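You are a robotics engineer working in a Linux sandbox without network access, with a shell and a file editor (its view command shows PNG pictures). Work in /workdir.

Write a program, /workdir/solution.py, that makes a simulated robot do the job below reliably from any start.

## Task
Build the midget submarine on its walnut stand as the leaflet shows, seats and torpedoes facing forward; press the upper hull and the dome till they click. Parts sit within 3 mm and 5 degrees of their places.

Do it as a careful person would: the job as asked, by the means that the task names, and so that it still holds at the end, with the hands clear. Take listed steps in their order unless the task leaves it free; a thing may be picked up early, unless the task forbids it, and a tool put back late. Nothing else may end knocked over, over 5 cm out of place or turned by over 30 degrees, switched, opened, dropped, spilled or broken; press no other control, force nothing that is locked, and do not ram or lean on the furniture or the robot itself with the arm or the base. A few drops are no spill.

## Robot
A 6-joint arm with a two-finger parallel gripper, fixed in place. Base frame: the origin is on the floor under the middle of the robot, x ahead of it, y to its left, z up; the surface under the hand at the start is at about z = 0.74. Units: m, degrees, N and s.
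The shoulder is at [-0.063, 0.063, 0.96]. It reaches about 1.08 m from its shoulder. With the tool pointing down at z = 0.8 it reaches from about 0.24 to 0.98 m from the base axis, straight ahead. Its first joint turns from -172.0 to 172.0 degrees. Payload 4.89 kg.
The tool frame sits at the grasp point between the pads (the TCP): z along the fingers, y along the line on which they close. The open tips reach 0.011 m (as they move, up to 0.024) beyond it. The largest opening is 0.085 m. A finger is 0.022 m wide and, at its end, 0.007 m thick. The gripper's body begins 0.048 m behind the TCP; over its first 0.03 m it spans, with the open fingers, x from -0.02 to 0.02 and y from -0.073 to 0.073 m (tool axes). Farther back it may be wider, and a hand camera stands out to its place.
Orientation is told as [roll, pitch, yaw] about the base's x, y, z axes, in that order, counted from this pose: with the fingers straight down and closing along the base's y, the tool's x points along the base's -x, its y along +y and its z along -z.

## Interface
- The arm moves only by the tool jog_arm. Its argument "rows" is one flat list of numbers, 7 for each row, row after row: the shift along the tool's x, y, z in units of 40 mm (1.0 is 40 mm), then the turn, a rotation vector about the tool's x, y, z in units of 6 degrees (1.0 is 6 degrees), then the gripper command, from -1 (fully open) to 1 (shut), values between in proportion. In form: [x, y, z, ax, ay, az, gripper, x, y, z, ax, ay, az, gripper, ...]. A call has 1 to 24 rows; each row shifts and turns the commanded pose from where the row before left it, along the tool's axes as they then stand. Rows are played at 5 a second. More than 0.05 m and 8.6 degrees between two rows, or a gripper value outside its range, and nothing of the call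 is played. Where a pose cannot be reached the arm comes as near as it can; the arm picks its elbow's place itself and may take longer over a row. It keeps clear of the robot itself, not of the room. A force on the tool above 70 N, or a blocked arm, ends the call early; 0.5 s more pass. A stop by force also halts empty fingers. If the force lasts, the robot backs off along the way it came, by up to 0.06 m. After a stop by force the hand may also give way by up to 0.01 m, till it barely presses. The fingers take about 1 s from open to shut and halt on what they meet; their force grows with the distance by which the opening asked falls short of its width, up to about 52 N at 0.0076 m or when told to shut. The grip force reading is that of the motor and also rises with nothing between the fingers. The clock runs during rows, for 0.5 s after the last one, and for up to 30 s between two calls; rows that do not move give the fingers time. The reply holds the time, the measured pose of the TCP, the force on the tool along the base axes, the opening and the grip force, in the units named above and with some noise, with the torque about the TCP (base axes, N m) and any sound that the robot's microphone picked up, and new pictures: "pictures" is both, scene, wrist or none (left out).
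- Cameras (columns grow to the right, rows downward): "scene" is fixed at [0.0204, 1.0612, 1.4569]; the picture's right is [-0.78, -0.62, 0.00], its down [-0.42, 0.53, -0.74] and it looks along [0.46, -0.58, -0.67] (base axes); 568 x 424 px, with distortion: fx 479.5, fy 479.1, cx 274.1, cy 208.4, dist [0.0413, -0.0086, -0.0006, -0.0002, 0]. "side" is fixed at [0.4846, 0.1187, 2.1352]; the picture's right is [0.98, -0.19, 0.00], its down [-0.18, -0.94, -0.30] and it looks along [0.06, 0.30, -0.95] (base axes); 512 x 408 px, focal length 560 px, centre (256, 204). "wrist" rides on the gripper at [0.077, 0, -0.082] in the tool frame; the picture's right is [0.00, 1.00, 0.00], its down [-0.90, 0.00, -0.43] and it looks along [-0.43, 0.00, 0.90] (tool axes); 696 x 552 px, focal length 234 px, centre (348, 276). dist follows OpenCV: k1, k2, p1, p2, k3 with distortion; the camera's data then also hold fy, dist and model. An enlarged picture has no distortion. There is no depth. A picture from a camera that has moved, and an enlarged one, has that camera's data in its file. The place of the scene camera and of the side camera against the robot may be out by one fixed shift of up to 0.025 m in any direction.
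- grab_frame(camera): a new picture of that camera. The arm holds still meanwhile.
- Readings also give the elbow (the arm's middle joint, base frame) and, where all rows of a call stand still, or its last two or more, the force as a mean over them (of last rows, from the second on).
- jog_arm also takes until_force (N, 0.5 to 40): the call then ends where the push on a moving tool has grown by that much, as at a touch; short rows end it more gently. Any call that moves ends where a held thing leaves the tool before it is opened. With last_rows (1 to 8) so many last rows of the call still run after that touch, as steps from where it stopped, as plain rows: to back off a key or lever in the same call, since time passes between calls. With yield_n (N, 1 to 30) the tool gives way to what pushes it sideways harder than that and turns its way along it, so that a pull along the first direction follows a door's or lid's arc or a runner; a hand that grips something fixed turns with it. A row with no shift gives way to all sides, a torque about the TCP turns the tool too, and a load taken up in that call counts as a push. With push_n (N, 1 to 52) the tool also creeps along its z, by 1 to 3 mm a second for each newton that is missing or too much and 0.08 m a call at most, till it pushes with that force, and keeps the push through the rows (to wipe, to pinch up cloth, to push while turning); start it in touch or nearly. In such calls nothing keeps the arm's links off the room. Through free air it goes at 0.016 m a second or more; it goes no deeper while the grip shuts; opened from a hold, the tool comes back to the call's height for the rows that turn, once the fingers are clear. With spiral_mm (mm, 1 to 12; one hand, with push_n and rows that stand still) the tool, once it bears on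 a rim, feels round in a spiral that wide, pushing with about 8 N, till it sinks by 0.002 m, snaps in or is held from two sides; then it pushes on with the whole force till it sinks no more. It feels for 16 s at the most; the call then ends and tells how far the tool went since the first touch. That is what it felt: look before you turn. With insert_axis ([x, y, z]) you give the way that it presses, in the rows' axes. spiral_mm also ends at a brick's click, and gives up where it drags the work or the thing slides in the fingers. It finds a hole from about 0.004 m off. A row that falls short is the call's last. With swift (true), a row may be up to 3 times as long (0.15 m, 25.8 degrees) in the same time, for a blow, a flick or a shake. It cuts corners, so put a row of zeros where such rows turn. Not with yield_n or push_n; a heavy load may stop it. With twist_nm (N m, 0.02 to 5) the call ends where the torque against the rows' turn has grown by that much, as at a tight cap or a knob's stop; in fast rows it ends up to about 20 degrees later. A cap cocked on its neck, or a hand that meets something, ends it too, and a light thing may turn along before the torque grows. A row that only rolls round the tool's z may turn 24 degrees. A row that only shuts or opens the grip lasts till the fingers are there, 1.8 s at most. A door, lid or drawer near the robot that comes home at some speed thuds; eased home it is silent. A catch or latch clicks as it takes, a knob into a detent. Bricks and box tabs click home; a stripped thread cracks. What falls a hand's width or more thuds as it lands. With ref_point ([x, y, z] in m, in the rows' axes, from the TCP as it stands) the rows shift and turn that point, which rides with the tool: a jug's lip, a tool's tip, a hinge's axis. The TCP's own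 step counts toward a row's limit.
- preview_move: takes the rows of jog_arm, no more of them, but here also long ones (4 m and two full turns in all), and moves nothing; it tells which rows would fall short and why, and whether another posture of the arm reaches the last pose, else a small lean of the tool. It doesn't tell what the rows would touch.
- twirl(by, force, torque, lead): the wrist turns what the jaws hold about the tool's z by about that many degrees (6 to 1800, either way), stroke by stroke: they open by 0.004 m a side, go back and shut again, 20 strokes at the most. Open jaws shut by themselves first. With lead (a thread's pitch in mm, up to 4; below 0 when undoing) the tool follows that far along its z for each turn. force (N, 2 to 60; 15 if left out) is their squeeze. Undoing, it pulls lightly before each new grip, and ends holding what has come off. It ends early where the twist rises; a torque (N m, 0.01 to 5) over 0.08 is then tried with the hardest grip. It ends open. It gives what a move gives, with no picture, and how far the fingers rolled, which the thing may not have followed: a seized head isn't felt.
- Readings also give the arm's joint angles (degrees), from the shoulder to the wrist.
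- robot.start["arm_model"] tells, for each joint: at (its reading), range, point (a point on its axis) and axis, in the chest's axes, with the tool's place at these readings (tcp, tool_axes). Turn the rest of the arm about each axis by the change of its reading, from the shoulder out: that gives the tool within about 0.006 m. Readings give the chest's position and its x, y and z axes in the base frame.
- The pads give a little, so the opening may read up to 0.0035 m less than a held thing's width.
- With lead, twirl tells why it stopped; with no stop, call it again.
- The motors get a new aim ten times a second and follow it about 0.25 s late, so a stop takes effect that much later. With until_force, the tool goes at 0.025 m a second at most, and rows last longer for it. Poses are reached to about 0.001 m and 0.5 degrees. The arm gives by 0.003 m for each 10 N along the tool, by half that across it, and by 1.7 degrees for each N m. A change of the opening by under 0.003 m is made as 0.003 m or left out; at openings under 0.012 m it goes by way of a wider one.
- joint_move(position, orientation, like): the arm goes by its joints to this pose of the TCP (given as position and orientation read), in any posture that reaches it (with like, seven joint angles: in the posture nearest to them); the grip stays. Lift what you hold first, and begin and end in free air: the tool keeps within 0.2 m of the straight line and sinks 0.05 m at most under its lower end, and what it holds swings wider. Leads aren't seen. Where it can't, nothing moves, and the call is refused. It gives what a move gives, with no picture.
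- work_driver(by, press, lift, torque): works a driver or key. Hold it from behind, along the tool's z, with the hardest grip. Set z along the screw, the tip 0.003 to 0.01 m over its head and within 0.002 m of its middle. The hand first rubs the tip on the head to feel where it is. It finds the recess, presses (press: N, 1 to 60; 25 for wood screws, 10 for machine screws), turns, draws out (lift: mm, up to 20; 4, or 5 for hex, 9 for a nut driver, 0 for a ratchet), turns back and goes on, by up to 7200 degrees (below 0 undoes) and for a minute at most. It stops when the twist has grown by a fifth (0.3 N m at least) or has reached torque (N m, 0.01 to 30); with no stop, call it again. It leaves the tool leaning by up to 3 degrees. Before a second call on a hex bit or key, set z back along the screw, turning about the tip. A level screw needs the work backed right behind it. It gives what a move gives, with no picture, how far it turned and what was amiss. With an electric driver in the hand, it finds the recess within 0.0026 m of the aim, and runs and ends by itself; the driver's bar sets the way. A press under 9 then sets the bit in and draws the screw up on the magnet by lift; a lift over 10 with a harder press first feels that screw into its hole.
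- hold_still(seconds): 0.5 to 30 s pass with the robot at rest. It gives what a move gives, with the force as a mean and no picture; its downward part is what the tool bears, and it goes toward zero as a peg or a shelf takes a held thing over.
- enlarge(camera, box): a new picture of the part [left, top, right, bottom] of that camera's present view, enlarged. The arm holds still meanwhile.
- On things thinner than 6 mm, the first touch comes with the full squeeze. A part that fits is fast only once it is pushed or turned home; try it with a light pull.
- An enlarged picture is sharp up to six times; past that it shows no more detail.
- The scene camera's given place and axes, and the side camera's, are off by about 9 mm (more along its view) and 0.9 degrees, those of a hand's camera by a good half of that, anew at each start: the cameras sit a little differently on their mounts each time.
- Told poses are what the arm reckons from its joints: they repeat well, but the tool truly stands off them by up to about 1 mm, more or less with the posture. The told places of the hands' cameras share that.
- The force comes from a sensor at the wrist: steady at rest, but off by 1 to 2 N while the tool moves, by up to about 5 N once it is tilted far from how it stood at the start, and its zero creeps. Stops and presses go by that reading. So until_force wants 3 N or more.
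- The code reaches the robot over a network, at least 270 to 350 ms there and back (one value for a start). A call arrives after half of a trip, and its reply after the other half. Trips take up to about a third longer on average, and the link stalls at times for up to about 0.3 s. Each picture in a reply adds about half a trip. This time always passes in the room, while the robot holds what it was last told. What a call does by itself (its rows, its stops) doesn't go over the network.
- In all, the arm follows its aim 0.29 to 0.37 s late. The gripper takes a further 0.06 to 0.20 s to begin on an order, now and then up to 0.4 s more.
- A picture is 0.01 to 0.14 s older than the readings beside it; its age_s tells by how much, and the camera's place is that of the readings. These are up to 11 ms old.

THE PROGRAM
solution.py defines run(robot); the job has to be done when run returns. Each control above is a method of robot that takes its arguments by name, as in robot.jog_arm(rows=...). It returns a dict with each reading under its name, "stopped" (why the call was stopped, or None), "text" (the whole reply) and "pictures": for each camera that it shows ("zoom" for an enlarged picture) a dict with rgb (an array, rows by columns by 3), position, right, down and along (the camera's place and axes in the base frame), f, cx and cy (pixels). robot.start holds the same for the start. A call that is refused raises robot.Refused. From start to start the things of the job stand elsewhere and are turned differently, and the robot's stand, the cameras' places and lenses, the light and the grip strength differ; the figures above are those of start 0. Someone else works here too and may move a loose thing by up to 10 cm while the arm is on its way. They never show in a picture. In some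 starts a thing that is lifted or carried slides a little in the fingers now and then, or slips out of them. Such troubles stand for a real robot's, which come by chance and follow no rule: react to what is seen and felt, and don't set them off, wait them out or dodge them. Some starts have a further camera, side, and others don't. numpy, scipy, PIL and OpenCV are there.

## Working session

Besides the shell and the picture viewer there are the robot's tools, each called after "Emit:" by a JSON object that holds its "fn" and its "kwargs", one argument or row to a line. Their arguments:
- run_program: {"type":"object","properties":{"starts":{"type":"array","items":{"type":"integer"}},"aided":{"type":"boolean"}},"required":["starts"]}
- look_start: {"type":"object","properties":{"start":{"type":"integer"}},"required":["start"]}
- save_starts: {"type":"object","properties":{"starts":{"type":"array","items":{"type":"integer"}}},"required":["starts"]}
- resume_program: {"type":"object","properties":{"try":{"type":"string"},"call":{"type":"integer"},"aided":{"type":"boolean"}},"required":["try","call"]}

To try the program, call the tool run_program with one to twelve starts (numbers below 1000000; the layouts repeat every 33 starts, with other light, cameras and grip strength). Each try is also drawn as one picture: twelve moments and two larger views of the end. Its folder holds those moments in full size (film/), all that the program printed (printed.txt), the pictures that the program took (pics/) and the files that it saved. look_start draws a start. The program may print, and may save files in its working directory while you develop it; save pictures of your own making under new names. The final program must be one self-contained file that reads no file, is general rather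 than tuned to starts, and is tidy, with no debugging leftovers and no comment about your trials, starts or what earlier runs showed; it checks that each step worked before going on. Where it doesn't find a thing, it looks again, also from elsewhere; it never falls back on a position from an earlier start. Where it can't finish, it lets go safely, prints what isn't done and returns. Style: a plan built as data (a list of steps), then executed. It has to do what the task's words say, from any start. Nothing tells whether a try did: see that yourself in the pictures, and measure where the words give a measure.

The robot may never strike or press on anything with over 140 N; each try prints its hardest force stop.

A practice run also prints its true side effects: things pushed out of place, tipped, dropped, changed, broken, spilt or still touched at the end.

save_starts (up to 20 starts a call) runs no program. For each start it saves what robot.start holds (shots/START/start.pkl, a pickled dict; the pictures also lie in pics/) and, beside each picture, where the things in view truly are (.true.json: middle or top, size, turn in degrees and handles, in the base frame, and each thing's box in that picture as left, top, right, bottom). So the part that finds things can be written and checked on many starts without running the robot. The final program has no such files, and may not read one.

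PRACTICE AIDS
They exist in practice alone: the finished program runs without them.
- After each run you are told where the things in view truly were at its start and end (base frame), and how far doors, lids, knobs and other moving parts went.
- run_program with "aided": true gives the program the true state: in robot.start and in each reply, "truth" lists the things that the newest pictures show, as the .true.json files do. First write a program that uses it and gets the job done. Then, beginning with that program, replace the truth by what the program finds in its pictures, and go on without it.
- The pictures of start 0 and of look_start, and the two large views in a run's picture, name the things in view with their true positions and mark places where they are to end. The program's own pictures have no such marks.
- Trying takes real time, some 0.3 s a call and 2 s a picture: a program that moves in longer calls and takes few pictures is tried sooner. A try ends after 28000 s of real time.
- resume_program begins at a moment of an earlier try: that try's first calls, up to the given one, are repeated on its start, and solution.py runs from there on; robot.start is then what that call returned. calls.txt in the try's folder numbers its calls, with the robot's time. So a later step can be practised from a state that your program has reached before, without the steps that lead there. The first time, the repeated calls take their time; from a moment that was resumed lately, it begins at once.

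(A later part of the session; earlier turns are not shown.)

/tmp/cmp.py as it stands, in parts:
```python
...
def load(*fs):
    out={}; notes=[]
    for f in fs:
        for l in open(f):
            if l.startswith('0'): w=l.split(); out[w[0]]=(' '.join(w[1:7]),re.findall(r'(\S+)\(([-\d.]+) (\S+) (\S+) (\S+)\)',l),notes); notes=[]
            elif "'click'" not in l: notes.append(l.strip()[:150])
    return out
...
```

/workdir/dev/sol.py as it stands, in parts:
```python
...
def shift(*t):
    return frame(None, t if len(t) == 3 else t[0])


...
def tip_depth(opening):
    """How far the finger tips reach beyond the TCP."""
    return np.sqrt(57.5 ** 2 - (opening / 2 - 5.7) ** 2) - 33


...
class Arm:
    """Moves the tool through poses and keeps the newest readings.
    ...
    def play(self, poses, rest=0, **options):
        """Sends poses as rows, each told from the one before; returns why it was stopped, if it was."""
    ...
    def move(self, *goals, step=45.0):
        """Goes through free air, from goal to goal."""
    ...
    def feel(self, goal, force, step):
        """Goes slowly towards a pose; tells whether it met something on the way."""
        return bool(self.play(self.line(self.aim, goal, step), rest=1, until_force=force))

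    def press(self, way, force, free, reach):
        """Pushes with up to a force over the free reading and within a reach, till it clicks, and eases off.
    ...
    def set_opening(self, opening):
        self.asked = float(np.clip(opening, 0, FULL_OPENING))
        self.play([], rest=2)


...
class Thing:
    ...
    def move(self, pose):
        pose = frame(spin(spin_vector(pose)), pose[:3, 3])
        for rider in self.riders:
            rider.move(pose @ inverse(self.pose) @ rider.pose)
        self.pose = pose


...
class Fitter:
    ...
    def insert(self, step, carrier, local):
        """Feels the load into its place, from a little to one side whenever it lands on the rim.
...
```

```bash
cd /workdir; cat dev/wrap.py; ls runs/038_start6020 | grep -v -E "^(ck|acc)"; grep -n -i "dome" runs/038_start6020/log.txt | head
```

```text
"""dev wrapper: logging proxy, checkpoints"""
import resource,sys,pickle,time,os,traceback; sys.path.insert(0,'/workdir/dev')
import sol
from sol import *
np.set_printoptions(suppress=True,precision=2,linewidth=200)
KINDS={k.name:k for k in INVENTORY}
class Proxy:
    def __init__(s,robot,start=None,n=0):
        s.r=robot; s.start=start or robot.start; s.n=n; s.Refused=robot.Refused; s.verbose=False
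    def __getattr__(s,name):
        f=getattr(s.r,name)
        def g(**k):
            rep=f(**k); s.n+=1
            if rep.get('stopped') or s.verbose and name!='enlarge' or 'click' in rep['text'] or 'thud' in rep['text']:
                print('   #%d %s t=%.1f'%(s.n,name,rep['time_s']),{a:b for a,b in k.items() if a!='rows'},len(k.get('rows',[]))//7,np.array(rep['position'])*1000,rep['orientation'],'F',rep['wrist_force'],'M',rep['moment'],'op',rep['opening'],rep['finger_force'],'|',rep['stopped'],[l for l in rep['text'].split('\n') if 'click' in l or 'thud' in l],[k for k in rep if k not in s.start and k not in ('text','stopped','mean force')] if 'click' in rep['text'] else '')
            odd=[l for l in rep['text'].split('\n') if l.split(':')[0] not in USUAL and not l.startswith(('stopped','joints allow'))]
            if odd and name=='jog_arm': print('   #%d ODD'%s.n,odd,[k for k in rep if k not in s.start and k not in USUAL])
            return rep
        return g
USUAL={'time_s','position','orientation','wrist_force','mean force','moment','opening','finger_force','joint angles','elbow','chest position','chest axes','',"joints allow a turn about the tool's z of"}
SHOTS=[]
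_shoot=Camera.shoot
def shoot(self,*a,**k):
    v=_shoot(self,*a,**k); v.n=self.arm.robot.n
    with open('shots.pkl','ab') as f: pickle.dump(dict(n=v.n,f=v.f,centre=v.centre,tool=v.tool,opening=self.arm.opening,load=self.arm.load and (self.arm.load.kind.name,self.arm.load_pose),mount=self.mount,cast=v.cast),f)
    return v
Camera.shoot=shoot
def dump_bench(b):
    ix={id(t):i for i,t in enumerate(b.things)}
    return dict(mat=b.mat,things=[(t.kind.name,t.pose,t.carrier is not None,[ix[id(r)] for r in t.riders]) for t in b.things],worth=[t.worth for t in b.things],
        fixtures=[(f.kind.shape.solids,f.pose) for f in b.fixtures[1:]],leaflet=b.leaflet and b.leaflet.solids)
def load_bench(d):
    b=Bench(d['mat']); b.things=[Thing(KINDS[n],p) for n,p,_,_ in d['things']]
    for t,(_,_,m,r) in zip(b.things,d['things']): t.riders=[b.things[i] for i in r]; [setattr(q,'carrier',t) for q in t.riders]
    for t,w in zip(b.things,d.get('worth',[])): t.worth=w
    for so,p in d['fixtures']: b.add_fixture(Shape(so),p)
    b.leaflet=d['leaflet'] and Shape(d['leaflet'])
    return b
def checkpoint(robot,cam,bench,extra=None,tag=''):
    if not os.path.exists('start.pkl'): pickle.dump(robot.start,open('start.pkl','wb'))
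    pickle.dump(dict(n=robot.n,mount=cam.mount,bench=dump_bench(bench),asked=cam.arm.asked,extra=extra),open('ck%d.pkl'%robot.n,'wb'))
    print('== checkpoint',robot.n,tag,'t=%.0f cpu=%.0f mem=%d'%(cam.arm.reply['time_s'],time.process_time(),resource.getrusage(0).ru_maxrss/1024))
def restore(robot,run,n):
    d=pickle.load(open(f'/workdir/runs/{run}/ck{n}.pkl','rb'))
    px=Proxy(robot,pickle.load(open(f'/workdir/runs/{run}/start.pkl','rb')),n)
    arm=Arm(px); arm.note(robot.start); arm.aim=arm.pose; arm.asked=d['asked']; cam=Camera(arm); cam.mount=d['mount']
    return px,arm,cam,load_bench(d['bench']),d['extra']
def rel(ref,T):
    D=inverse(ref)@T; return 't%s r%s'%(D[:3,3].round(2),np.degrees(spin_vector(D)).round(2))
def show_bench(b):
    for t in b.things: print('  ',t.kind.name,carry(inverse(b.mat),t.middle).round(1),'tilt %.1f'%angle(t.pose[:3,2],Z),'base',t.middle.round(1))
    print('   rests',[carry(inverse(b.mat),f.middle).round().tolist() for f in b.fixtures[1:]])
def logged(cls,name,fn):
    f=getattr(cls,name); inner=getattr(sol,fn)
    def g(self,*a,**k):
        def fit2(shape,guess,views,*b,**c):
            r=inner(shape,guess,views,*b,**c); kn=next((k.name for k in INVENTORY if k.shape is shape),'whole'); print('    %s %s #%s: %s sup %.2f len %d'%(name,kn,views[-1].n,rel(guess,r.pose),r.support,r.length))
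            with open('fits.pkl','ab') as fh: pickle.dump(dict(name=name,kind=kn,guess=guess,pose=r.pose,views=[v.n for v in views],bench=[(t.kind.name,t.pose) for t in self.bench.things]),fh)
            return r
        setattr(sol,fn,fit2)
        try: return f(self,*a,**k)
        finally: setattr(sol,fn,inner)
    setattr(cls,name,g)
for n,fn in (('sight','fit'),('measure','best_fit'),('align','best_fit')): logged(Scout,n,fn)
_cf=Scout.confirm
def cf(self,part,place,views):
    f0=sol.fit; out=[]
    def f(*a,**k):
        r=f0(*a,**k)
        if not out: out.append(r); print('    square %s #%s: %s sup %.2f len %d'%(part.kind.name,views[-1].n,rel(a[1],r.pose),r.support,r.length))
        return r
    sol.fit=f
    try: r=_cf(self,part,place,views)
    finally: sol.fit=f0
    with open('fits.pkl','ab') as fh: pickle.dump(dict(name='confirm',kind=part.kind.name,guess=place,pose=r.pose,views=[v.n for v in views],bench=[(t.kind.name,t.pose) for t in self.bench.things]),fh)
    print('  RESULT',part.kind.name,'square' if r is out[0] else 'FREE',rel(place,part.kind.nearest_twin(r.pose,place)),'%.2f/%d'%(r.support,r.length)); return r
Scout.confirm=cf
_sl=Scout.sight_load
def sl(self,*x):
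    a=self.arm; g=a.load_pose; out=[]; f0,b0=sol.fit,sol.best_fit
    def f(*x,**k):
        r=f0(*x,**k)
        if not out: out.append(r)
        return r
    def b(*x,**k): r=b0(*x,**k); out.append(r); return r
    sol.fit,sol.best_fit=f,b; slid=None
    try: slid=_sl(self,*x); return slid
    finally:
        sol.fit,sol.best_fit=f0,b0; print('    %s #%d'%('SLID '+rel(g,a.load_pose) if slid else 'load',a.robot.n),*['%s %.2f/%d |'%(rel(g,r.pose),r.support,r.length) for r in out])
        with open('fits.pkl','ab') as fh: pickle.dump(dict(name='load',kind=a.load.kind.name,guess=g,pose=a.load_pose,views=[a.robot.n]),fh)
Scout.sight_load=sl
_seek=Scout.seek
def seek(self,kind,*ev):
    t=_seek(self,kind,*ev)
    if getattr(self,'n_stock',0)>1 or not t or t.worth<.45: print('    seek',kind.name,t and '%.2f %s tilt %d'%(t.worth,carry(inverse(self.bench.mat),t.middle).round(),angle(t.pose[:3,2],Z)))
    return t
Scout.seek=seek
_ts=Scout.account
def ts(self,*a): pickle.dump(dict(bench=dump_bench(self.bench),views=[v.n for v in a[0]],focus=a[1],mount=self.camera.mount),open('acc%d.pkl'%self.arm.robot.n,'wb')); self.n_stock=getattr(self,'n_stock',0)+1; _ts(self,*a); print('  stock taken t=%.0f cpu=%.0f'%(self.arm.reply['time_s'],time.process_time()))
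Scout.account=ts
def tolog(): sys.stdout=open('log.txt','w',buffering=1)
def verbose():
    """logs takes, seats, presses, results; checkpoints after each step"""
    take,seat,press,check,rock,play=Fitter.take,Fitter.seat,Arm.press,Builder.check,Fitter.rock,Arm.play
    def take2(s,thing,plan):
        print('TAKE',thing.kind.name,'final %d cost %.1f w %.1f open %d/%d tilt %d>%d'%(plan.final,plan.cost,plan.width,plan.opening,plan.release or -1,angle((plan.source@plan.hold)[:3,2],-Z),-1 if plan.goal is None else angle((plan.goal@plan.hold)[:3,2],-Z)),'tip',carry(plan.hold,(0,0,tip_depth(plan.width))).round(1),'axis',plan.hold[:3,1].round(),'#%d t=%.0f'%(s.arm.robot.n,s.arm.reply['time_s']))
        take(s,thing,plan); print('    held: op %.1f f %s'%(s.arm.opening,s.arm.reply['finger_force']))
    def seat2(s,step,tool,way):
        g=tool@inverse(s.arm.hold); s.goal=g; r=seat(s,step,tool,way); print('  in %.1f'%r,rel(g,s.arm.load_pose),'#%d'%s.arm.robot.n); return r
    def rock2(s,*a): rock(s,*a); print('  rocked',rel(s.goal,s.arm.load_pose))
    def press2(s,way,force,free,reach):
        out=[]; p0=s.pose
        def play2(*a,**k): r=play(s,*a,**k); out.append('%.1f:%.0f'%((s.pose-p0)[:3,3]@way,(free-s.force)@way)); return r
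        s.play=play2
        try: return press(s,way,force,free,reach)
        finally: del s.play; print('  press',force,' '.join(out))
    right=Fitter.right
    def right2(s,hull): print('RIGHTING %.1f'%(90-angle(hull.pose[:3,1],Z))); right(s,hull); print('  force',s.arm.force)
    Fitter.right=right2
    adv=Builder.advance
    def adv2(s,step,*a):
        checkpoint(s.arm.robot,s.scout.camera,s.bench,{k:s.bench.things.index(t) for k,t in s.done.items()},'before '+step.label); adv(s,step,*a)
    Builder.advance=adv2
    Fitter.take,Fitter.seat,Arm.press,Fitter.rock=take2,seat2,press2,rock2
def sabotage(p=.35,most=8,seed=None,always=(),near=1):
    """practice only: lets go of a part in mid-carry, to exercise the recovery"""
    rng=np.random.default_rng(seed); ins,play=Fitter.insert,Arm.play; st=dict(seen=set(),n=0,armed=None)
    def ins2(s,step,*a):
        if step.label not in st['seen'] and st['n']<most and rng.random()<(.95 if step.label in always else p): st['armed']=s.bench
        st['seen'].add(step.label)
        try: ins(s,step,*a)
        finally: st['armed']=None
    def play2(s,poses,*a,**k):
        b=st['armed']
        if not b or len(poses)<4: return play(s,poses,*a,**k)
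        st['armed']=None; P=np.array([carry(inverse(b.one(STAND).pose)@T@inverse(s.hold),s.load.kind.shape.middle) for T in poses])
        w=np.r_[0,np.linalg.norm(np.diff(P[:,:2],axis=0),axis=1)]*np.where((np.abs(P[:,0])<190)&(np.abs(P[:,1]-35)<100),near,.12)+1e-6
        i=max(1,rng.choice(len(w),p=w/w.sum())-1); st['n']+=1; print('DROP',s.load.kind.name,'at',P[i].round(),'#%d'%s.robot.n)
        s.load=None; poses=[s.aim,*poses[:i+2]]; g=lambda o:float(np.clip(1-2*o/85,-1,1))
        rows=[[*q[:3,3]/40,*np.degrees(spin_vector(q))/6,g(s.asked+22 if j>=i else s.asked)] for j,q in enumerate(inverse(A)@B for A,B in zip(poses,poses[1:]))]
        rows+=[[0]*6+[g(s.asked+22)]]*2; cut=max(len(rows)-24,0)
        for c in [rows[j:min(j+24,cut)] for j in range(0,cut,24)]+[rows[cut:]]: s.note(s.robot.jog_arm(rows=np.ravel(c).tolist()))
        s.aim=s.pose; s.asked=min(s.asked+22,85); raise Trouble('it slipped out of the fingers')
    Fitter.insert,Arm.play=ins2,play2
calls.txt
film
film.png
fits.pkl
log.txt
pics
printed.txt
shots.pkl
solution.py
start.pkl
275:== checkpoint 603 before dome t=1423 cpu=207 mem=512
276:    measure dome #607: t[-0.03  0.02 -0.01] r[ 0.07  0.15 -0.47] sup 0.84 len 130
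277:TAKE dome final 1 cost -0.0 w 21.8 open 32/28 tilt 1>0 tip [ 0.  -0.   0.9] axis [ 0. -1.  0.] #607 t=1432
278:    sight dome #610: t[ 0.31  0.26 -0.03] r[-0.   -0.   -0.01] sup 0.86 len 137
287:    square dome #629: t[-0.18  0.11  0.26] r[-0.   -0.    0.01] sup 0.83 len 112
288:  RESULT dome square t[ 0.2  -0.07  0.26] r[0. 0. 0.] 0.83/112
338:    square dome #710: t[ 0.65 -0.06  0.3 ] r[ 0.  0. -0.] sup 0.86 len 120
339:  RESULT dome square t[-0.65 -0.09  0.3 ] r[-0. -0. -0.] 0.86/120
```

```bash
cd /workdir; for f in runs/0[23]*/log.txt; do if grep -q "TAKE dome final 1" $f; then echo "$(basename $(dirname $f)) $(awk '/TAKE dome final 1/{p=1} p{print} /RESULT dome/{if(p) exit}' $f | grep -E "TAKE|press|^  in|click|snap|dome:" | sed -E 's/TAKE dome final 1 cost/c/; s/ tip .*//; s/#[0-9]+ jog_arm.*(snap|click).*/CLICK/; s/ t\[.*//' | tr -s ' ' | tr '\n' '|' | cut -c1-210)"; fi; done | tail -42
```

```text
027_start1 c -0.1 w 21.8 open 32/28 tilt 1>0| #649 ODD ['heard: snap'] ['heard', 'stopped in row 20']| in| press 9 0.3:3 0.4:7 0.5:9 0.5:5 0.4:2|
027_start12 c -0.1 w 21.8 open 32/28 tilt 1>0| in| press 9 0.3:5 0.4:7 0.4:9 -0.0:4 -0.1:2| #566 ODD ['heard: snap'] ['heard']| press 56 0.3:6 0.8:11 1.7:15 1.5:7 1.4:3 1.3:1|
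027_start13 c -0.1 w 21.8 open 32/28 tilt 1>0| in| press 9 0.3:6 0.4:8 0.1:3| #527 ODD ['heard: snap'] ['heard']| press 56 0.3:6 1.4:11 1.2:5 1.0:1|
027_start23 c -0.1 w 21.8 open 32/28 tilt 0>0| in| press 9 0.3:6 0.4:8 0.1:3 -0.1:1| #670 ODD ['heard: snap'] ['heard']| press 56 0.2:7 1.2:11 1.0:5 0.9:2|
027_start27 c -0.1 w 21.8 open 32/28 tilt 1>0| in| #927 ODD ['heard: snap'] ['heard']| press 9 0.2:4 0.4:8 1.3:1|
027_start4 c -0.1 w 21.8 open 32/28 tilt 1>0| #630 ODD ['heard: snap'] ['heard', 'stopped in row 19']| in| press 9 0.4:3 0.4:7 0.4:10 0.4:4 0.4:2|
027_start5 c -0.1 w 21.8 open 32/28 tilt 1>0| in| press 9 0.2:5 0.3:7 0.4:9 0.2:6 -0.1:1| #860 ODD ['heard: snap'] ['heard']| press 56 0.3:6 0.8:12 1.7:16 1.5:6 1.4:3|
029_start3300 c -0.1 w 21.8 open 32/28 tilt 3>0|dome: it has slid too far in the fingers|c -0.1 w 21.8 open 32/28 tilt 1>0| #720 ODD ['heard: snap'] ['heard', 'stopped in row 24']| press 9 0.2:3 0.3:7 0.3:9 0.3:5 0.3:2| in 0
029_start3302 c -0.1 w 21.8 open 32/28 tilt 0>0| press 9 0.1:4 0.2:9 -0.0:3 -0.0:1| in 1.7| #586 ODD ['heard: snap'] ['heard']| press 56 0.3:5 0.3:11 1.4:15 1.3:6 1.2:4 1.1:2|
029_start3306 c -0.1 w 21.8 open 32/28 tilt 1>0| press 9 0.4:6 0.5:8 0.2:3 0.0:1| in 0.8| #580 ODD ['heard: snap'] ['heard']| press 56 0.3:6 1.3:9 1.1:4 1.0:2|
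029_start3322 c -0.1 w 21.8 open 32/28 tilt 1>0| #555 ODD ['heard: snap'] ['heard', 'stopped in row 23']| press 9 0.2:4 0.2:7 0.2:9 0.2:5 0.0:1| in 0.3|
029_start3326 c -0.1 w 21.8 open 32/28 tilt 0>0| press 9 0.2:6 0.3:8 0.1:3 -0.1:1| in 1.3| #1081 ODD ['heard: snap'] ['heard']| press 56 0.3:6 0.6:11 1.8:16 1.6:7 1.5:3 1.3:1|
029_start3329 c -0.1 w 21.8 open 32/28 tilt 1>0| press 9 0.2:4 0.5:8 0.1:4 -0.1:1| in 0.8| #911 ODD ['heard: snap'] ['heard']| press 56 0.4:5 1.4:10 1.2:5 1.1:2|
030_start3311 c -0.1 w 21.8 open 32/28 tilt 0>0| press 9 0.2:5 0.3:6 0.4:8 0.2:4 0.2:3| in 1.1| #1183 ODD ['heard: snap'] ['heard']| press 56 0.3:6 1.4:10 1.2:5 1.1:1|
030_start3324 c 1.0 w 21.8 open 32/28 tilt 19>15| #1006 ODD ['heard: snap'] ['heard', 'stopped in row 12']| press 9 0.5:4 0.8:8 0.8:3| in 0.4|
034_start3339 c -0.0 w 21.8 open 32/28 tilt 1>0| #862 ODD ['heard: snap'] ['heard', 'stopped in row 16']| press 9 0.1:5 0.1:7 0.1:9 0.1:4 0.1:2| in 0.3|
034_start3341 c -0.1 w 21.8 open 32/28 tilt 0>0| press 9 0.1:4 0.2:9 0.0:3 0.0:0| in 1.5| #892 ODD ['heard: snap'] ['heard']| press 56.0 0.3:6 0.7:12 1.3:16 1.1:6 0.9:2|
034_start3347 c -0.1 w 21.8 open 32/28 tilt 1>0| #719 ODD ['heard: snap'] ['heard', 'stopped in row 15']| press 9 -0.0:4 0.3:6 0.3:10 0.4:3 0.2:0| in 0.5|
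038_start6020 c -0.0 w 21.8 open 32/28 tilt 1>0| #618 ODD ['heard: snap'] ['heard', 'stopped in row 11']| press 9 0.7:4 0.7:6 0.8:10 0.7:4 0.7:3| in 0.8|
038_start6023 c -0.1 w 21.8 open 32/28 tilt 1>0| #970 ODD ['heard: snap'] ['heard']| press 9 1.3:4 1.3:3| in 0.5|
038_start6026 c -0.0 w 21.8 open 32/28 tilt 2>0|dome: it slipped out of the fingers|c 0.1 w 21.8 open 32/28 tilt 1>0|dome: it has slid too far in the fingers|c 0.1 w 21.8 open 32/28 tilt 0>0| press 9 0.1:4 0.3:9 0.1:3 -0.1:1
038_start6029 c 0.4 w 21.8 open 32/28 tilt 0>0| #912 ODD ['heard: snap'] ['heard', 'stopped in row 14']| press 9 0.3:3 0.4:7 0.4:10 0.4:4 0.3:2| in 0.3|
```

```bash
cd /workdir; sed -n 275,290p runs/038_start6020/log.txt | cut -c1-330; python - <<'EOF'
import glob,json,sys,numpy as np
sys.path.insert(0,'/workdir/dev')
d='039_start5013'
calls=[l.split() for l in open(f'/workdir/runs/{d}/calls.txt')]
num=lambda f:int(f.split('/')[-1].split('_')[0])
fs=sorted(glob.glob(f'/workdir/runs/{d}/pics/*_zoom.json'),key=num); en=[int(cl[0]) for cl in calls if cl[3]=='enlarge']; m=dict(zip(en[::-1],fs[::-1]))
for k in (662,667,668): print(k,json.load(open(m[k])))
EOF
```

```text
== checkpoint 603 before dome t=1423 cpu=207 mem=512
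    measure dome #607: t[-0.03  0.02 -0.01] r[ 0.07  0.15 -0.47] sup 0.84 len 130
TAKE dome final 1 cost -0.0 w 21.8 open 32/28 tilt 1>0 tip [ 0.  -0.   0.9] axis [ 0. -1.  0.] #607 t=1432
    sight dome #610: t[ 0.31  0.26 -0.03] r[-0.   -0.   -0.01] sup 0.86 len 137
    held: op 22.3 f 42.1
    load #615 t[-0.22  0.09  0.  ] r[-0.   -0.09  0.  ] 0.81/67 | t[0.02 0.07 0.26] r[-0.   -0.26  0.  ] 0.81/67 | t[ 0.18  0.06 -0.01] r[ 0.01 -1.69 -0.  ] 0.81/68 |
    sight conning tower #616: t[ 0.   -0.06  0.  ] r[ 0.   -0.    0.02] sup 0.80 len 76
   #618 jog_arm t=1461.3 {'until_force': 5.0} 13 [520.4 564.1 905.9] [-0.1, -0.1, -32.8] F [-0.9, 0.4, 0.1] M [-0.11, 0.07, 0.02] op 0.0223 41.6 | stopped in row 11: the force on the tool changed by as much as was asked; the commanded pose now lies on the row's line, as far along as the tool got [] 
   #618 ODD ['heard: snap'] ['heard', 'stopped in row 11']
  press 9 0.7:4 0.7:6 0.8:10 0.7:4 0.7:3
  in 0.8 t[-0.36  0.33  0.88] r[ 0.06 -0.15  0.  ] #623
    align whole #629: t[ 0.75  0.04 -0.  ] r[-0.    0.   -0.13] sup 0.77 len 382
    square dome #629: t[-0.18  0.11  0.26] r[-0.   -0.    0.01] sup 0.83 len 112
  RESULT dome square t[ 0.2  -0.07  0.26] r[0. 0. 0.] 0.83/112
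== checkpoint 629 before propeller t=1481 cpu=213 mem=512
    measure propeller #633: t[-0.01 -0.    0.02] r[2.52 0.01 0.01] sup 0.94 len 223
662 {'position': [0.7394, 0.6244, 0.8893], 'right': [0.412, -0.9108, -0.0233], 'down': [-0.8127, -0.3789, 0.4427], 'along': [-0.412, -0.1635, -0.8963], 'f': 1404.4, 'cx': 318.0, 'cy': 186.0, 'age_s': 0.089}
667 {'position': [0.6215, 0.5603, 1.0074], 'right': [-0.536, -0.8441, 0.0175], 'down': [-0.7582, 0.4904, 0.4298], 'along': [-0.3712, 0.217, -0.9027], 'f': 1404.4, 'cx': 300.0, 'cy': 18.0, 'age_s': 0.087}
668 {'position': [0.6214, 0.5604, 1.0074], 'right': [-0.5359, -0.8441, 0.0176], 'down': [-0.7582, 0.4904, 0.4298], 'along': [-0.3713, 0.217, -0.9027], 'f': 1218.9, 'cx': 303.7, 'cy': 156.2, 'age_s': 0.081}
```

```bash
cd /workdir; for s in 5008 5012 5013 5015; do stat -c '%y %n' runs/039_start$s/pics/000_scene.png runs/039_start$s/film.png; done; grep -l -E "(periscope|air mast) has left" runs/*/log.txt runs/*/printed.txt; cat runs/033_start5001/printed.txt; awk '{print $1,$2,$4}' runs/033_start5001/calls.txt | awk '$2>1150 && $2<1900' | awk '{printf "%s:%s%s ", $1, int($2), ($3=="enlarge"?"E":"")}'; nproc; free -g | head -2
```

```text
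1970-01-01 00:00:00.000000000 +0000 runs/039_start5008/pics/000_scene.png
1970-01-01 00:00:00.000000000 +0000 runs/039_start5008/film.png
1970-01-01 00:00:00.000000000 +0000 runs/039_start5012/pics/000_scene.png
1970-01-01 00:00:00.000000000 +0000 runs/039_start5012/film.png
1970-01-01 00:00:00.000000000 +0000 runs/039_start5013/pics/000_scene.png
1970-01-01 00:00:00.000000000 +0000 runs/039_start5013/film.png
1970-01-01 00:00:00.000000000 +0000 runs/039_start5015/pics/000_scene.png
1970-01-01 00:00:00.000000000 +0000 runs/039_start5015/film.png
runs/027_start12/log.txt
runs/027_start13/log.txt
runs/027_start23/log.txt
runs/027_start27/log.txt
runs/027_start4/log.txt
runs/027_start5/log.txt
runs/033_start5001/printed.txt
runs/039_start5013/printed.txt
fore seat: it slipped out of the fingers
last look: the periscope has left its place
periscope: it slipped out of the fingers
The submarine is built.
481:1153 482:1153E 483:1154E 484:1156 485:1158 486:1161 487:1163 488:1165 489:1168 490:1168E 491:1173 492:1173E 493:1180 494:1180E 495:1186 496:1186E 497:1190 498:1194 499:1194E 500:1197 501:1199 502:1201 503:1206 504:1207E 505:1208E 506:1210 507:1214 508:1216 509:1217 510:1219 511:1221 512:1222 513:1224 514:1228 515:1229E 516:1233 517:1234E 518:1237 519:1238E 520:1242 521:1242E 522:1247 523:1251 524:1251E 525:1254 526:1256 527:1259 528:1264 529:1265E 530:1266E 531:1268 532:1270 533:1273 534:1275 535:1277 536:1278 537:1282 538:1283 539:1285 540:1288 541:1290 542:1291E 543:1292E 544:1294 545:1297 546:1298 547:1300 548:1303 549:1305 550:1307 551:1310 552:1312 553:1312E 554:1313E 555:1315 556:1318 557:1320 558:1322 559:1325 560:1327 561:1329 562:1333 563:1334 564:1336 565:1338 566:1339 567:1341 568:1343 569:1345 570:1348 571:1349E 572:1353 573:1354E 574:1358 575:1358E 576:1362 577:1363E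 578:1368 579:1374 580:1374E 581:1377 582:1379 583:1382 584:1386 585:1387E 586:1388E 587:1390 588:1392 589:1396 590:1398 591:1400 592:1402 593:1403 594:1405 595:1407 596:1411 597:1411E 598:1416 599:1416E 600:1420 601:1421E 602:1425 603:1425E 604:1430 605:1434 606:1434E 607:1436 608:1439 609:1441 610:1443 611:1448 612:1448E 613:1449E 614:1451 615:1456 616:1458 617:1460 618:1461 619:1463 620:1465 621:1467 622:1471 623:1472E 624:1476 625:1477E 626:1480 627:1480E 628:1484 629:1485E 630:1491 631:1495 632:1495E 633:1498 634:1501 635:1503 636:1508 637:1508E 638:1509E 639:1511 640:1513 641:1519 642:1522 643:1523 644:1525 645:1527 646:1528 647:1530 648:1532 649:1535 650:1539 651:1539E 652:1543 653:1544E 654:1549 655:1549E 656:1553 657:1554E 658:1561 659:1567 660:1570 661:1570E 662:1573 663:1575 664:1578 665:1584 666:1587 667:1587E 668:1589E 669:1591 670:1596 671:1598 672:1599 673:1601 674:1605 675:1605E 676:1609 677:1610E 678:1614 679:1614E 680:1620 681:1622 682:1622E 683:1630 684:1634 685:1634E 686:1637 687:1640 688:1642 689:1646 690:1647E 691:1648E 692:1650 693:1655 694:1657 695:1659 696:1661 697:1665 698:1666E 699:1671 700:1672E 701:1675 702:1675E 703:1680 704:1680E 705:1688 706:1691 707:1691E 708:1694 709:1697 710:1700 711:1705 712:1705E 713:1706E 714:1708 715:1710 716:1712 717:1717 718:1718 719:1720 720:1723 721:1727 722:1728E 723:1732 724:1732E 725:1735 726:1736E 727:1740 728:1741E 729:1747 730:1749 731:1749E 732:1753 733:1753E 734:1761 735:1762E 736:1766 737:1767E 738:1771 739:1771E 740:1776 741:1776E 742:1782 743:1785 744:1785E 745:1789 746:1789E 747:1790E 748:1792 749:1792E 750:1793E 751:1795 752:1796E 753:1796E 754:1799 755:1799E 756:1800E 757:1802 758:1803E 759:1803E 760:1806 761:1806E 762:1807E 763:1809 764:1810E 765:1810E 766:1813 767:1813E 768:1814E 769:1817 770:1817E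 771:1818E 772:1820 773:1820E 774:1821E 775:1851 776:1851E 777:1856 778:1857E 779:1863 780:1867 781:1867E 782:1873 783:1873E 784:1878 785:1878E 786:1884 787:1887 788:1887E 789:1891 790:1892E 791:1898 792:1898E 2
               total        used        free      shared  buff/cache   available
Mem:               3           0           3           0           0           3
```

```bash
cd /workdir; grep -h -B3 -E "(periscope|air mast) has left" runs/027_start13/log.txt | cut -c1-160 | head -8; cat > dev/x_dome.py <<'EOF'
import sys; sys.path.insert(0,'/workdir/dev')
from sol import *
np.set_printoptions(suppress=True,precision=1,linewidth=200)
def run(robot):
    arm=Arm(robot); arm.asked=21.8-8
    def show(tag):
        r=robot.grab_frame(camera='scene'); t=r['truth']; t=t if isinstance(t,list) else t.get('things',t)
        print(tag,arm.pose[:3,3],arm.force,arm.reply.get('heard'),'op %.1f'%arm.opening,[(x['name'][-6:],x.get('middle')) for x in t if any(k in x['name'] for k in ('peris','mast','tower','dome'))])
    show('start'); free=arm.force
    arm.feel(shift(0,0,-26)@arm.aim,5,1.5); show('feel')
    arm.play([],rest=3); show('rest')
    arm.press(-Z,9,free,2); show('press')
    arm.set_opening(28); show('open')
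    arm.move(shift(0,0,32)@arm.aim,step=8); show('up')
EOF
cp dev/x_dome.py solution.py; python - <<'EOF'
import json,glob
f=sorted(glob.glob('/workdir/shots/*/pics/*scene.true.json'))[0]; t=json.load(open(f)); print(type(t), str(t)[:400])
EOF
```

```text
    measure conning tower #777: t[-0.3   0.1   0.17] r[0.18 0.49 0.04] sup 0.77 len 122
    measure periscope #777: t[  0.72 -10.96  -9.03] r[-3.53 -1.29 -0.38] sup 0.23 len 119
  RESULT periscope t[0.33 0.06 0.21] r[-0.24  0.03 -0.  ]
nameplate: the periscope has left its place
<class 'dict'> {'time_s': 0.0, 'things': [{'name': 'lower hull', 'centre': [0.315, 0.592, 0.77], 'size': [0.346, 0.119, 0.041], 'yaw': -45.0, 'tilt': 0, 'foot_top_z': [0.75, 0.791], 'box': [266, 212, 341, 370]}, {'name': 'blue electric motor', 'centre': [0.395, 0.797, 0.764], 'size': [0.023, 0.025, 0.029], 'yaw': -160.0, 'tilt': 0, 'foot_top_z': [0.75, 0.779], 'box': [177, 330, 199, 353]}, {'name': 'green diesel
```

```bash
cd /workdir; sed -i "s/x.get('middle')/x.get('centre'),x.get('tilt')/" dev/x_dome.py; cp dev/x_dome.py solution.py
```

```text
(no output)
```

Emit:
{"fn": "resume_program", "kwargs": {
  "try": "039_start5013",
  "call": 669,
  "aided": true
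}}

```text
start 5013: the program ran to its end; ended at 1582 s after 15 calls; force stops 0; side effects: none; picture: runs/040_start5013/film.png
truly, at the start (base frame, m): lower hull middle [0.305, 0.635, 0.77], turned -45.0 degrees; blue electric motor middle [0.381, 0.715, 0.764], turned -124.0 degrees; green diesel engine middle [0.31, 0.781, 0.764], turned -114.0 degrees; cream bulkhead middle [0.447, 0.864, 0.766], turned -45.0 degrees; crew seat middle [0.276, 0.915, 0.753], turned 12.0 degrees; red battery bank middle [0.381, 0.969, 0.762], turned -83.0 degrees; cream bulkhead middle [0.397, 0.914, 0.766], turned -45.0 degrees; crew seat middle [0.362, 0.809, 0.764], turned -42.0 degrees; red battery bank middle [0.421, 0.774, 0.762], turned 76.0 degrees; conning tower middle [0.866, 0.475, 0.769], turned -168.0 degrees; silver periscope middle [0.779, 0.426, 0.785], turned -45.0 degrees; black air mast middle [0.605, 0.447, 0.772], turned 159.0 degrees; bow casing middle [0.685, 0.471, 0.756], turned 104.0 degrees; tail fin middle [0.75, 0.295, 0.767], turned -3.0 degrees; ring propeller middle [0.826, 0.362, 0.764], turned 122.0 degrees; red-nosed torpedo middle [0.549, 0.762, 0.765], turned -45.0 degrees
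truly, at the end (base frame, m): lower hull middle [0.544, 0.611, 0.807], turned -45.0 degrees; blue electric motor middle [0.499, 0.656, 0.823], turned -45.0 degrees; green diesel engine middle [0.522, 0.633, 0.823], turned -45.0 degrees; cream bulkhead middle [0.539, 0.616, 0.825], turned -45.0 degrees; crew seat middle [0.568, 0.587, 0.823], turned -45.0 degrees; red battery bank middle [0.616, 0.539, 0.821], turned -45.0 degrees; cream bulkhead middle [0.58, 0.575, 0.825], turned -45.0 degrees; crew seat middle [0.551, 0.605, 0.823], turned -45.0 degrees; red battery bank middle [0.594, 0.561, 0.822], turned 135.0 degrees; conning tower middle [0.557, 0.598, 0.867], turned -44.0 degrees; silver periscope middle [0.577, 0.579, 0.901], turned 1.0 degrees; black air mast middle [0.537, 0.618, 0.888], turned -119.0 degrees; bow casing middle [0.615, 0.54, 0.855], turned -44.0 degrees; tail fin middle [0.453, 0.701, 0.856], turned -45.0 degrees; ring propeller middle [0.826, 0.362, 0.764], turned 122.0 degrees; red-nosed torpedo middle [0.549, 0.763, 0.765], turned -45.0 degrees
start [555.5 599.3 925.8] [ 0.1  1.2 -0.4] None op 22.1 [(' tower', [0.557, 0.598, 0.867], 0), ('iscope', [0.576, 0.579, 0.901], 0), ('r mast', [0.537, 0.619, 0.888], 0)]
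feel [556.2 599.8 907. ] [0.4 2.  0.1] snap op 22.1 [(' tower', [0.557, 0.598, 0.868], 2), ('iscope', [0.577, 0.58, 0.902], 2), ('r mast', [0.537, 0.62, 0.889], 7)]
rest [556.2 599.7 906.9] [ 0.7  1.4 -0.4] None op 21.6 [(' tower', [0.557, 0.599, 0.868], 1), ('iscope', [0.577, 0.58, 0.902], 1), ('r mast', [0.537, 0.618, 0.888], 1)]
press [556.4 599.2 906.4] [0.7 1.8 2.4] None op 21.6 [(' tower', [0.557, 0.598, 0.867], 1), ('iscope', [0.577, 0.579, 0.901], 1), ('r mast', [0.537, 0.618, 0.888], 1)]
open [555.5 598.9 905.5] [ 0.4  0.4 -0.2] None op 28.3 [(' tower', [0.557, 0.598, 0.867], 0), ('iscope', [0.577, 0.579, 0.901], 0), ('r mast', [0.537, 0.618, 0.888], 0)]
up [555.9 599.1 937.4] [ 0.1  0.2 -0.6] None op 28.3 [(' tower', [0.557, 0.598, 0.867], 0), ('iscope', [0.577, 0.579, 0.901], 0), ('r mast', [0.537, 0.618, 0.888], 0)]
```

```bash
cd /workdir; cp dev/solution_v039.py solution.py
```

```text
(no output)
```

```bash
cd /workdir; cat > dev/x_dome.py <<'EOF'
import sys; sys.path.insert(0,'/workdir/dev')
from sol import *
np.set_printoptions(suppress=True,precision=1,linewidth=200)
def run(robot):
    arm=Arm(robot); arm.asked=21.8-8
    def show(tag):
        r=robot.grab_frame(camera='scene'); t=r['truth']; t=t if isinstance(t,list) else t.get('things',t)
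        print(tag,arm.pose[:3,3],arm.force,arm.clicks,'op %.1f'%arm.opening,[(x['name'][-6:],x['centre'][2],x.get('tilt'),x['yaw']) for x in t if any(k in x['name'] for k in ('peris','mast','tower','dome'))])
    show('start'); free=arm.force; seat=shift(0,0,905.6-arm.pose[2,3])@arm.aim
    arm.feel(shift(0,0,2.6)@seat,3.8,1.5); show('feel')
    arm.set_opening(28); show('open')
    arm.move(shift(0,0,70)@arm.aim,step=8); arm.set_opening(0)
    top=shift(0,0,20.85-0.9+tip_depth(0)-tip_depth(21.8))@seat
    arm.move(shift(0,0,12)@top); free=arm.force
    arm.feel(shift(0,0,-8)@top,5,1.5); show('touch'); arm.press(-Z,56,free,8); show('pressed')
    arm.move(shift(0,0,32)@arm.aim,step=8); show('up')
EOF
cp dev/x_dome.py solution.py; for f in runs/0[23]*/log.txt; do if grep -q "TAKE upper hull final 1" $f; then echo "$(awk '/TAKE upper hull final 1/{p=1} p{print} /RESULT upper hull/{if(p) exit}' $f | grep -E "press|^  in|snap" | sed -E 's/#[0-9]+ ODD.*(snap|click).*/SNAP/; s/ t\[.*//; s/(press [0-9.]+) .*/\1/' | tr -s ' ' | tr '\n' '|' | cut -c1-110)"; fi; done | sort | uniq -c | sort -rn | head -40; ls shots | tr '\n' ' '
```

```text
      8  in| press 9| SNAP| press 56|
      2  press 9| in 1.6| SNAP| press 56|
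      2  press 9| in 1.4| SNAP| press 56.0|
      2  press 9| in 1.2| SNAP| press 56|
      2 
      1  press 9| in 1.6| SNAP| press 56.0|
      1  press 9| in 1.4| SNAP| press 56|
      1  press 9| in 1.3| SNAP| press 56|
      1  press 9| in 1.3| SNAP| press 56.0|
      1  press 9| in 1.2| SNAP| press 56.0|
      1  press 9| in 1.1| SNAP| press 56|
      1  press 9| in 1.1| SNAP| press 56.0|
      1  press 9| in 1.0| SNAP| press 56|
      1  press 9| in 1.0| SNAP| press 56.0|
      1  press 9| in 0.9| SNAP| press 56|
      1  press 9| in 0.8| SNAP| press 56|
      1  press 9| in 0.8| SNAP| press 56.0|
      1  in| press 9| press 56|
0 1 10 11 12 13 14 15 16 17 18 19 2 20 21 22 23 24 25 26 27 28 29 3 30 31 32 4 5 6 7 8 9 
```

Emit:
{"fn": "resume_program", "kwargs": {
  "try": "039_start5013",
  "call": 669,
  "aided": true
}}

```text
start 5013: the program ran to its end; ended at 1613 s after 30 calls; force stops 0; side effects: none; picture: runs/041_start5013/film.png
truly, at the start (base frame, m): lower hull middle [0.305, 0.635, 0.77], turned -45.0 degrees; blue electric motor middle [0.381, 0.715, 0.764], turned -124.0 degrees; green diesel engine middle [0.31, 0.781, 0.764], turned -114.0 degrees; cream bulkhead middle [0.447, 0.864, 0.766], turned -45.0 degrees; crew seat middle [0.276, 0.915, 0.753], turned 12.0 degrees; red battery bank middle [0.381, 0.969, 0.762], turned -83.0 degrees; cream bulkhead middle [0.397, 0.914, 0.766], turned -45.0 degrees; crew seat middle [0.362, 0.809, 0.764], turned -42.0 degrees; red battery bank middle [0.421, 0.774, 0.762], turned 76.0 degrees; conning tower middle [0.866, 0.475, 0.769], turned -168.0 degrees; silver periscope middle [0.779, 0.426, 0.785], turned -45.0 degrees; black air mast middle [0.605, 0.447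, 0.772], turned 159.0 degrees; bow casing middle [0.685, 0.471, 0.756], turned 104.0 degrees; tail fin middle [0.75, 0.295, 0.767], turned -3.0 degrees; ring propeller middle [0.826, 0.362, 0.764], turned 122.0 degrees; red-nosed torpedo middle [0.549, 0.762, 0.765], turned -45.0 degrees
truly, at the end (base frame, m): lower hull middle [0.544, 0.611, 0.807], turned -45.0 degrees; blue electric motor middle [0.499, 0.656, 0.823], turned -45.0 degrees; green diesel engine middle [0.522, 0.633, 0.823], turned -45.0 degrees; cream bulkhead middle [0.539, 0.616, 0.825], turned -45.0 degrees; crew seat middle [0.569, 0.587, 0.823], turned -45.0 degrees; red battery bank middle [0.617, 0.54, 0.821], turned -45.0 degrees; cream bulkhead middle [0.58, 0.575, 0.825], turned -45.0 degrees; crew seat middle [0.551, 0.605, 0.823], turned -45.0 degrees; red battery bank middle [0.594, 0.561, 0.822], turned 135.0 degrees; conning tower middle [0.557, 0.598, 0.867], turned -45.0 degrees; silver periscope middle [0.577, 0.579, 0.901], turned -60.0 degrees; black air mast middle [0.537, 0.619, 0.888], turned 160.0 degrees; bow casing middle [0.615, 0.541, 0.855], turned -44.0 degrees; tail fin middle [0.454, 0.702, 0.856], turned -45.0 degrees; ring propeller middle [0.826, 0.362, 0.764], turned 122.0 degrees; red-nosed torpedo middle [0.549, 0.763, 0.765], turned -45.0 degrees
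start [555.5 599.3 925.8] [ 0.1  1.2 -0.4] 0 op 22.1 [(' tower', 0.867, 0, -45.0), ('iscope', 0.901, 0, -60.0), ('r mast', 0.888, 0, 160.0)]
feel [556.  599.3 908.1] [-0.2  0.6  0.4] 0 op 22.1 [(' tower', 0.867, 0, -45.0), ('iscope', 0.901, 0, -60.0), ('r mast', 0.888, 0, 160.0)]
open [555.8 599.3 906.9] [0.4 0.8 0. ] 0 op 28.1 [(' tower', 0.867, 0, -45.0), ('iscope', 0.901, 0, -60.0), ('r mast', 0.888, 0, 160.0)]
touch [556.3 599.3 923.4] [0.3 0.1 0. ] 1 op 0.0 [(' tower', 0.867, 0, -45.0), ('iscope', 0.901, 0, -60.0), ('r mast', 0.888, 0, 160.0)]
pressed [556.1 599.2 923.1] [0.1 0.3 0.3] 1 op 0.0 [(' tower', 0.867, 0, -45.0), ('iscope', 0.901, 0, -60.0), ('r mast', 0.888, 0, 160.0)]
up [556.  599.1 954.7] [ 0.   0.2 -0.9] 1 op 0.0 [(' tower', 0.867, 0, -45.0), ('iscope', 0.901, 0, -60.0), ('r mast', 0.888, 0, 160.0)]
```

```bash
cd /workdir; cp dev/solution_v039.py solution.py; sed -n 1,72p src/30_arm.py; cat src/58_ground.py | head -30
```

```text
# ---------------------------------------------------------------- the arm

DOWN = np.diag([-1.0, 1.0, -1.0])
FULL_OPENING = 85.0
ROWS_PER_CALL = 24
GIVE = 0.3  # millimetres by which the arm gives for each newton


class Trouble(Exception):
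    """Something that keeps the present step from going on as planned."""


class Linkage:
    """The arm's geometry in the posture that it starts in."""

    def __init__(self, start):
        model = start["arm_model"]
        joints = [k for k, axis in enumerate(model["axis"]) if any(axis)]
        axis = np.array(model["axis"])[joints]
        *point, tcp = 1000 * (np.r_[np.array(model["point"])[joints], [model["tcp"]]] + start["chest position"])
        self.limits = np.array(model["range"])[joints]
        self.shoulder = point[0]
        self.side = (point[4] - point[0]) @ axis[1]
        self.upper, self.fore = (np.linalg.norm(np.cross(point[k + 1] - point[k], axis[1])) for k in (1, 2))
        self.wrist = (point[4] - point[5]) @ axis[4]
        self.hand = (tcp - point[4]) @ axis[5]

    def solve(self, poses):
        """For a stack of tool poses: joint angles, reach to spare and the middles of the arm's last housings."""
        x, y, z, tcp = np.moveaxis(poses[:, :3], 2, 0)
        hub = tcp - self.hand * z
        flat = (hub - self.shoulder)[:, :2]
        radius = np.maximum(np.linalg.norm(flat, axis=1), self.side + 1)
        base = np.arctan2(flat[:, 1], flat[:, 0]) - np.arcsin(self.side / radius)
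        ahead = np.c_[np.cos(base), np.sin(base), 0 * base]
        left = np.cross(Z, ahead)
        back = unit(np.cross(left, z))
        knee = hub + self.wrist * back
        out, up = np.sum((knee - self.shoulder) * ahead, 1), knee[:, 2] - self.shoulder[2]
        stretch = np.hypot(out, up)
        cosine = (stretch ** 2 - self.upper ** 2 - self.fore ** 2) / (2 * self.upper * self.fore)
        elbow = np.arccos(np.clip(cosine, -1, 1))
        lift = np.arctan2(out, up) - np.arctan2(self.fore * np.sin(elbow), self.upper + self.fore * np.cos(elbow))
        slant = np.arctan2(-np.sum(back * ahead, 1), -back[:, 2])
        angles = np.degrees(np.c_[base, lift, elbow, lift + elbow + np.pi / 2 - slant,
                                  np.arccos(np.clip(np.sum(z * left, 1), -1, 1)),
                                  np.arctan2(-np.sum(back * y, 1), np.sum(back * x, 1))])
        heel = knee - 0.95 * self.side * left
        forearm = ahead * np.sin(lift + elbow)[:, None] + Z * np.cos(lift + elbow)[:, None]
        housings = np.stack([hub, knee, heel, heel - 110 * forearm, heel - 220 * forearm], 1)
        return angles, self.upper + self.fore - stretch, housings

    def reaches(self, poses, spare=4.0):
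        angles, slack, _ = self.solve(poses)
        within = ((angles > self.limits[:, 0] + 4) & (angles < self.limits[:, 1] - 4)).all(1)
        return within & (slack > spare) & (np.abs(angles[:, 4] - 90) < 72)

    def blend(self, A, B, shares):
        """Poses on the straight line from A to B that turn the way the wrist's joints do."""
        a, b = self.solve(np.array([A, B]))[0]
        poses = []
        for share in shares:
            base, lift, elbow, bend, yaw, roll = a + (b - a) * share
            pose = (turn(Z, base) @ turn(Y, lift + elbow - bend) @ turn(X, 90 - yaw)
                    @ frame(DOWN) @ turn(Z, roll))
            pose[:3, 3] = A[:3, 3] + (B[:3, 3] - A[:3, 3]) * share
            poses.append(pose)
        return poses




# ---------------------------------------------------------------- what else is on the table

def raised_points(views, mat):
    """Features that two views agree on and that stand above the table, off the mat."""
    sift, matcher, features = cv2.SIFT_create(500), cv2.BFMatcher(), []
    for view in views:
        keys, marks = sift.detectAndCompute(view.rgb, 1 - silhouette(view, *view.screens[0]))
        if len(keys) > 10:
            features.append((view.eye, view.rays(np.array([key.pt for key in keys])), marks))
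    found = [np.zeros((0, 3))]
    for (a, rays_a, marks_a), (b, rays_b, marks_b) in itertools.combinations(features, 2):
        if 100 < np.linalg.norm(a - b) < 320:
            pairs = [(m.queryIdx, m.trainIdx) for m, rival in matcher.knnMatch(marks_a, marks_b, 2)
                     if m.distance < 0.8 * rival.distance]
            i, j = np.array(pairs, int).reshape(-1, 2).T
            normal = np.cross(rays_a[i], rays_b[j])
            depth = np.sum(np.cross(b - a, rays_b[j]) * normal, 1) / (np.sum(normal ** 2, 1) + 1e-9)
            found.append((a + rays_a[i] * depth[:, None])[(np.abs(unit(normal) @ (b - a)) < 2) & (depth > 50)])
    points = carry(inverse(mat), np.concatenate(found))
    beyond = (np.abs(points[:, :2]) - MAT[:2]).max(1)
    return points[(beyond > 0) & (beyond < 300) & (points[:, 2] > 0) & (points[:, 2] < 250)]


def find_leaflet(views, mat):
    """The wedge under the leaning leaflet, in the mat's frame; None if there is no such card."""
    points, best = raised_points(views, mat), []
    for _ in range(300 if len(points) > 30 else 0):
        a, b, c = points[RANDOM.choice(len(points), 3, replace=False)]
```

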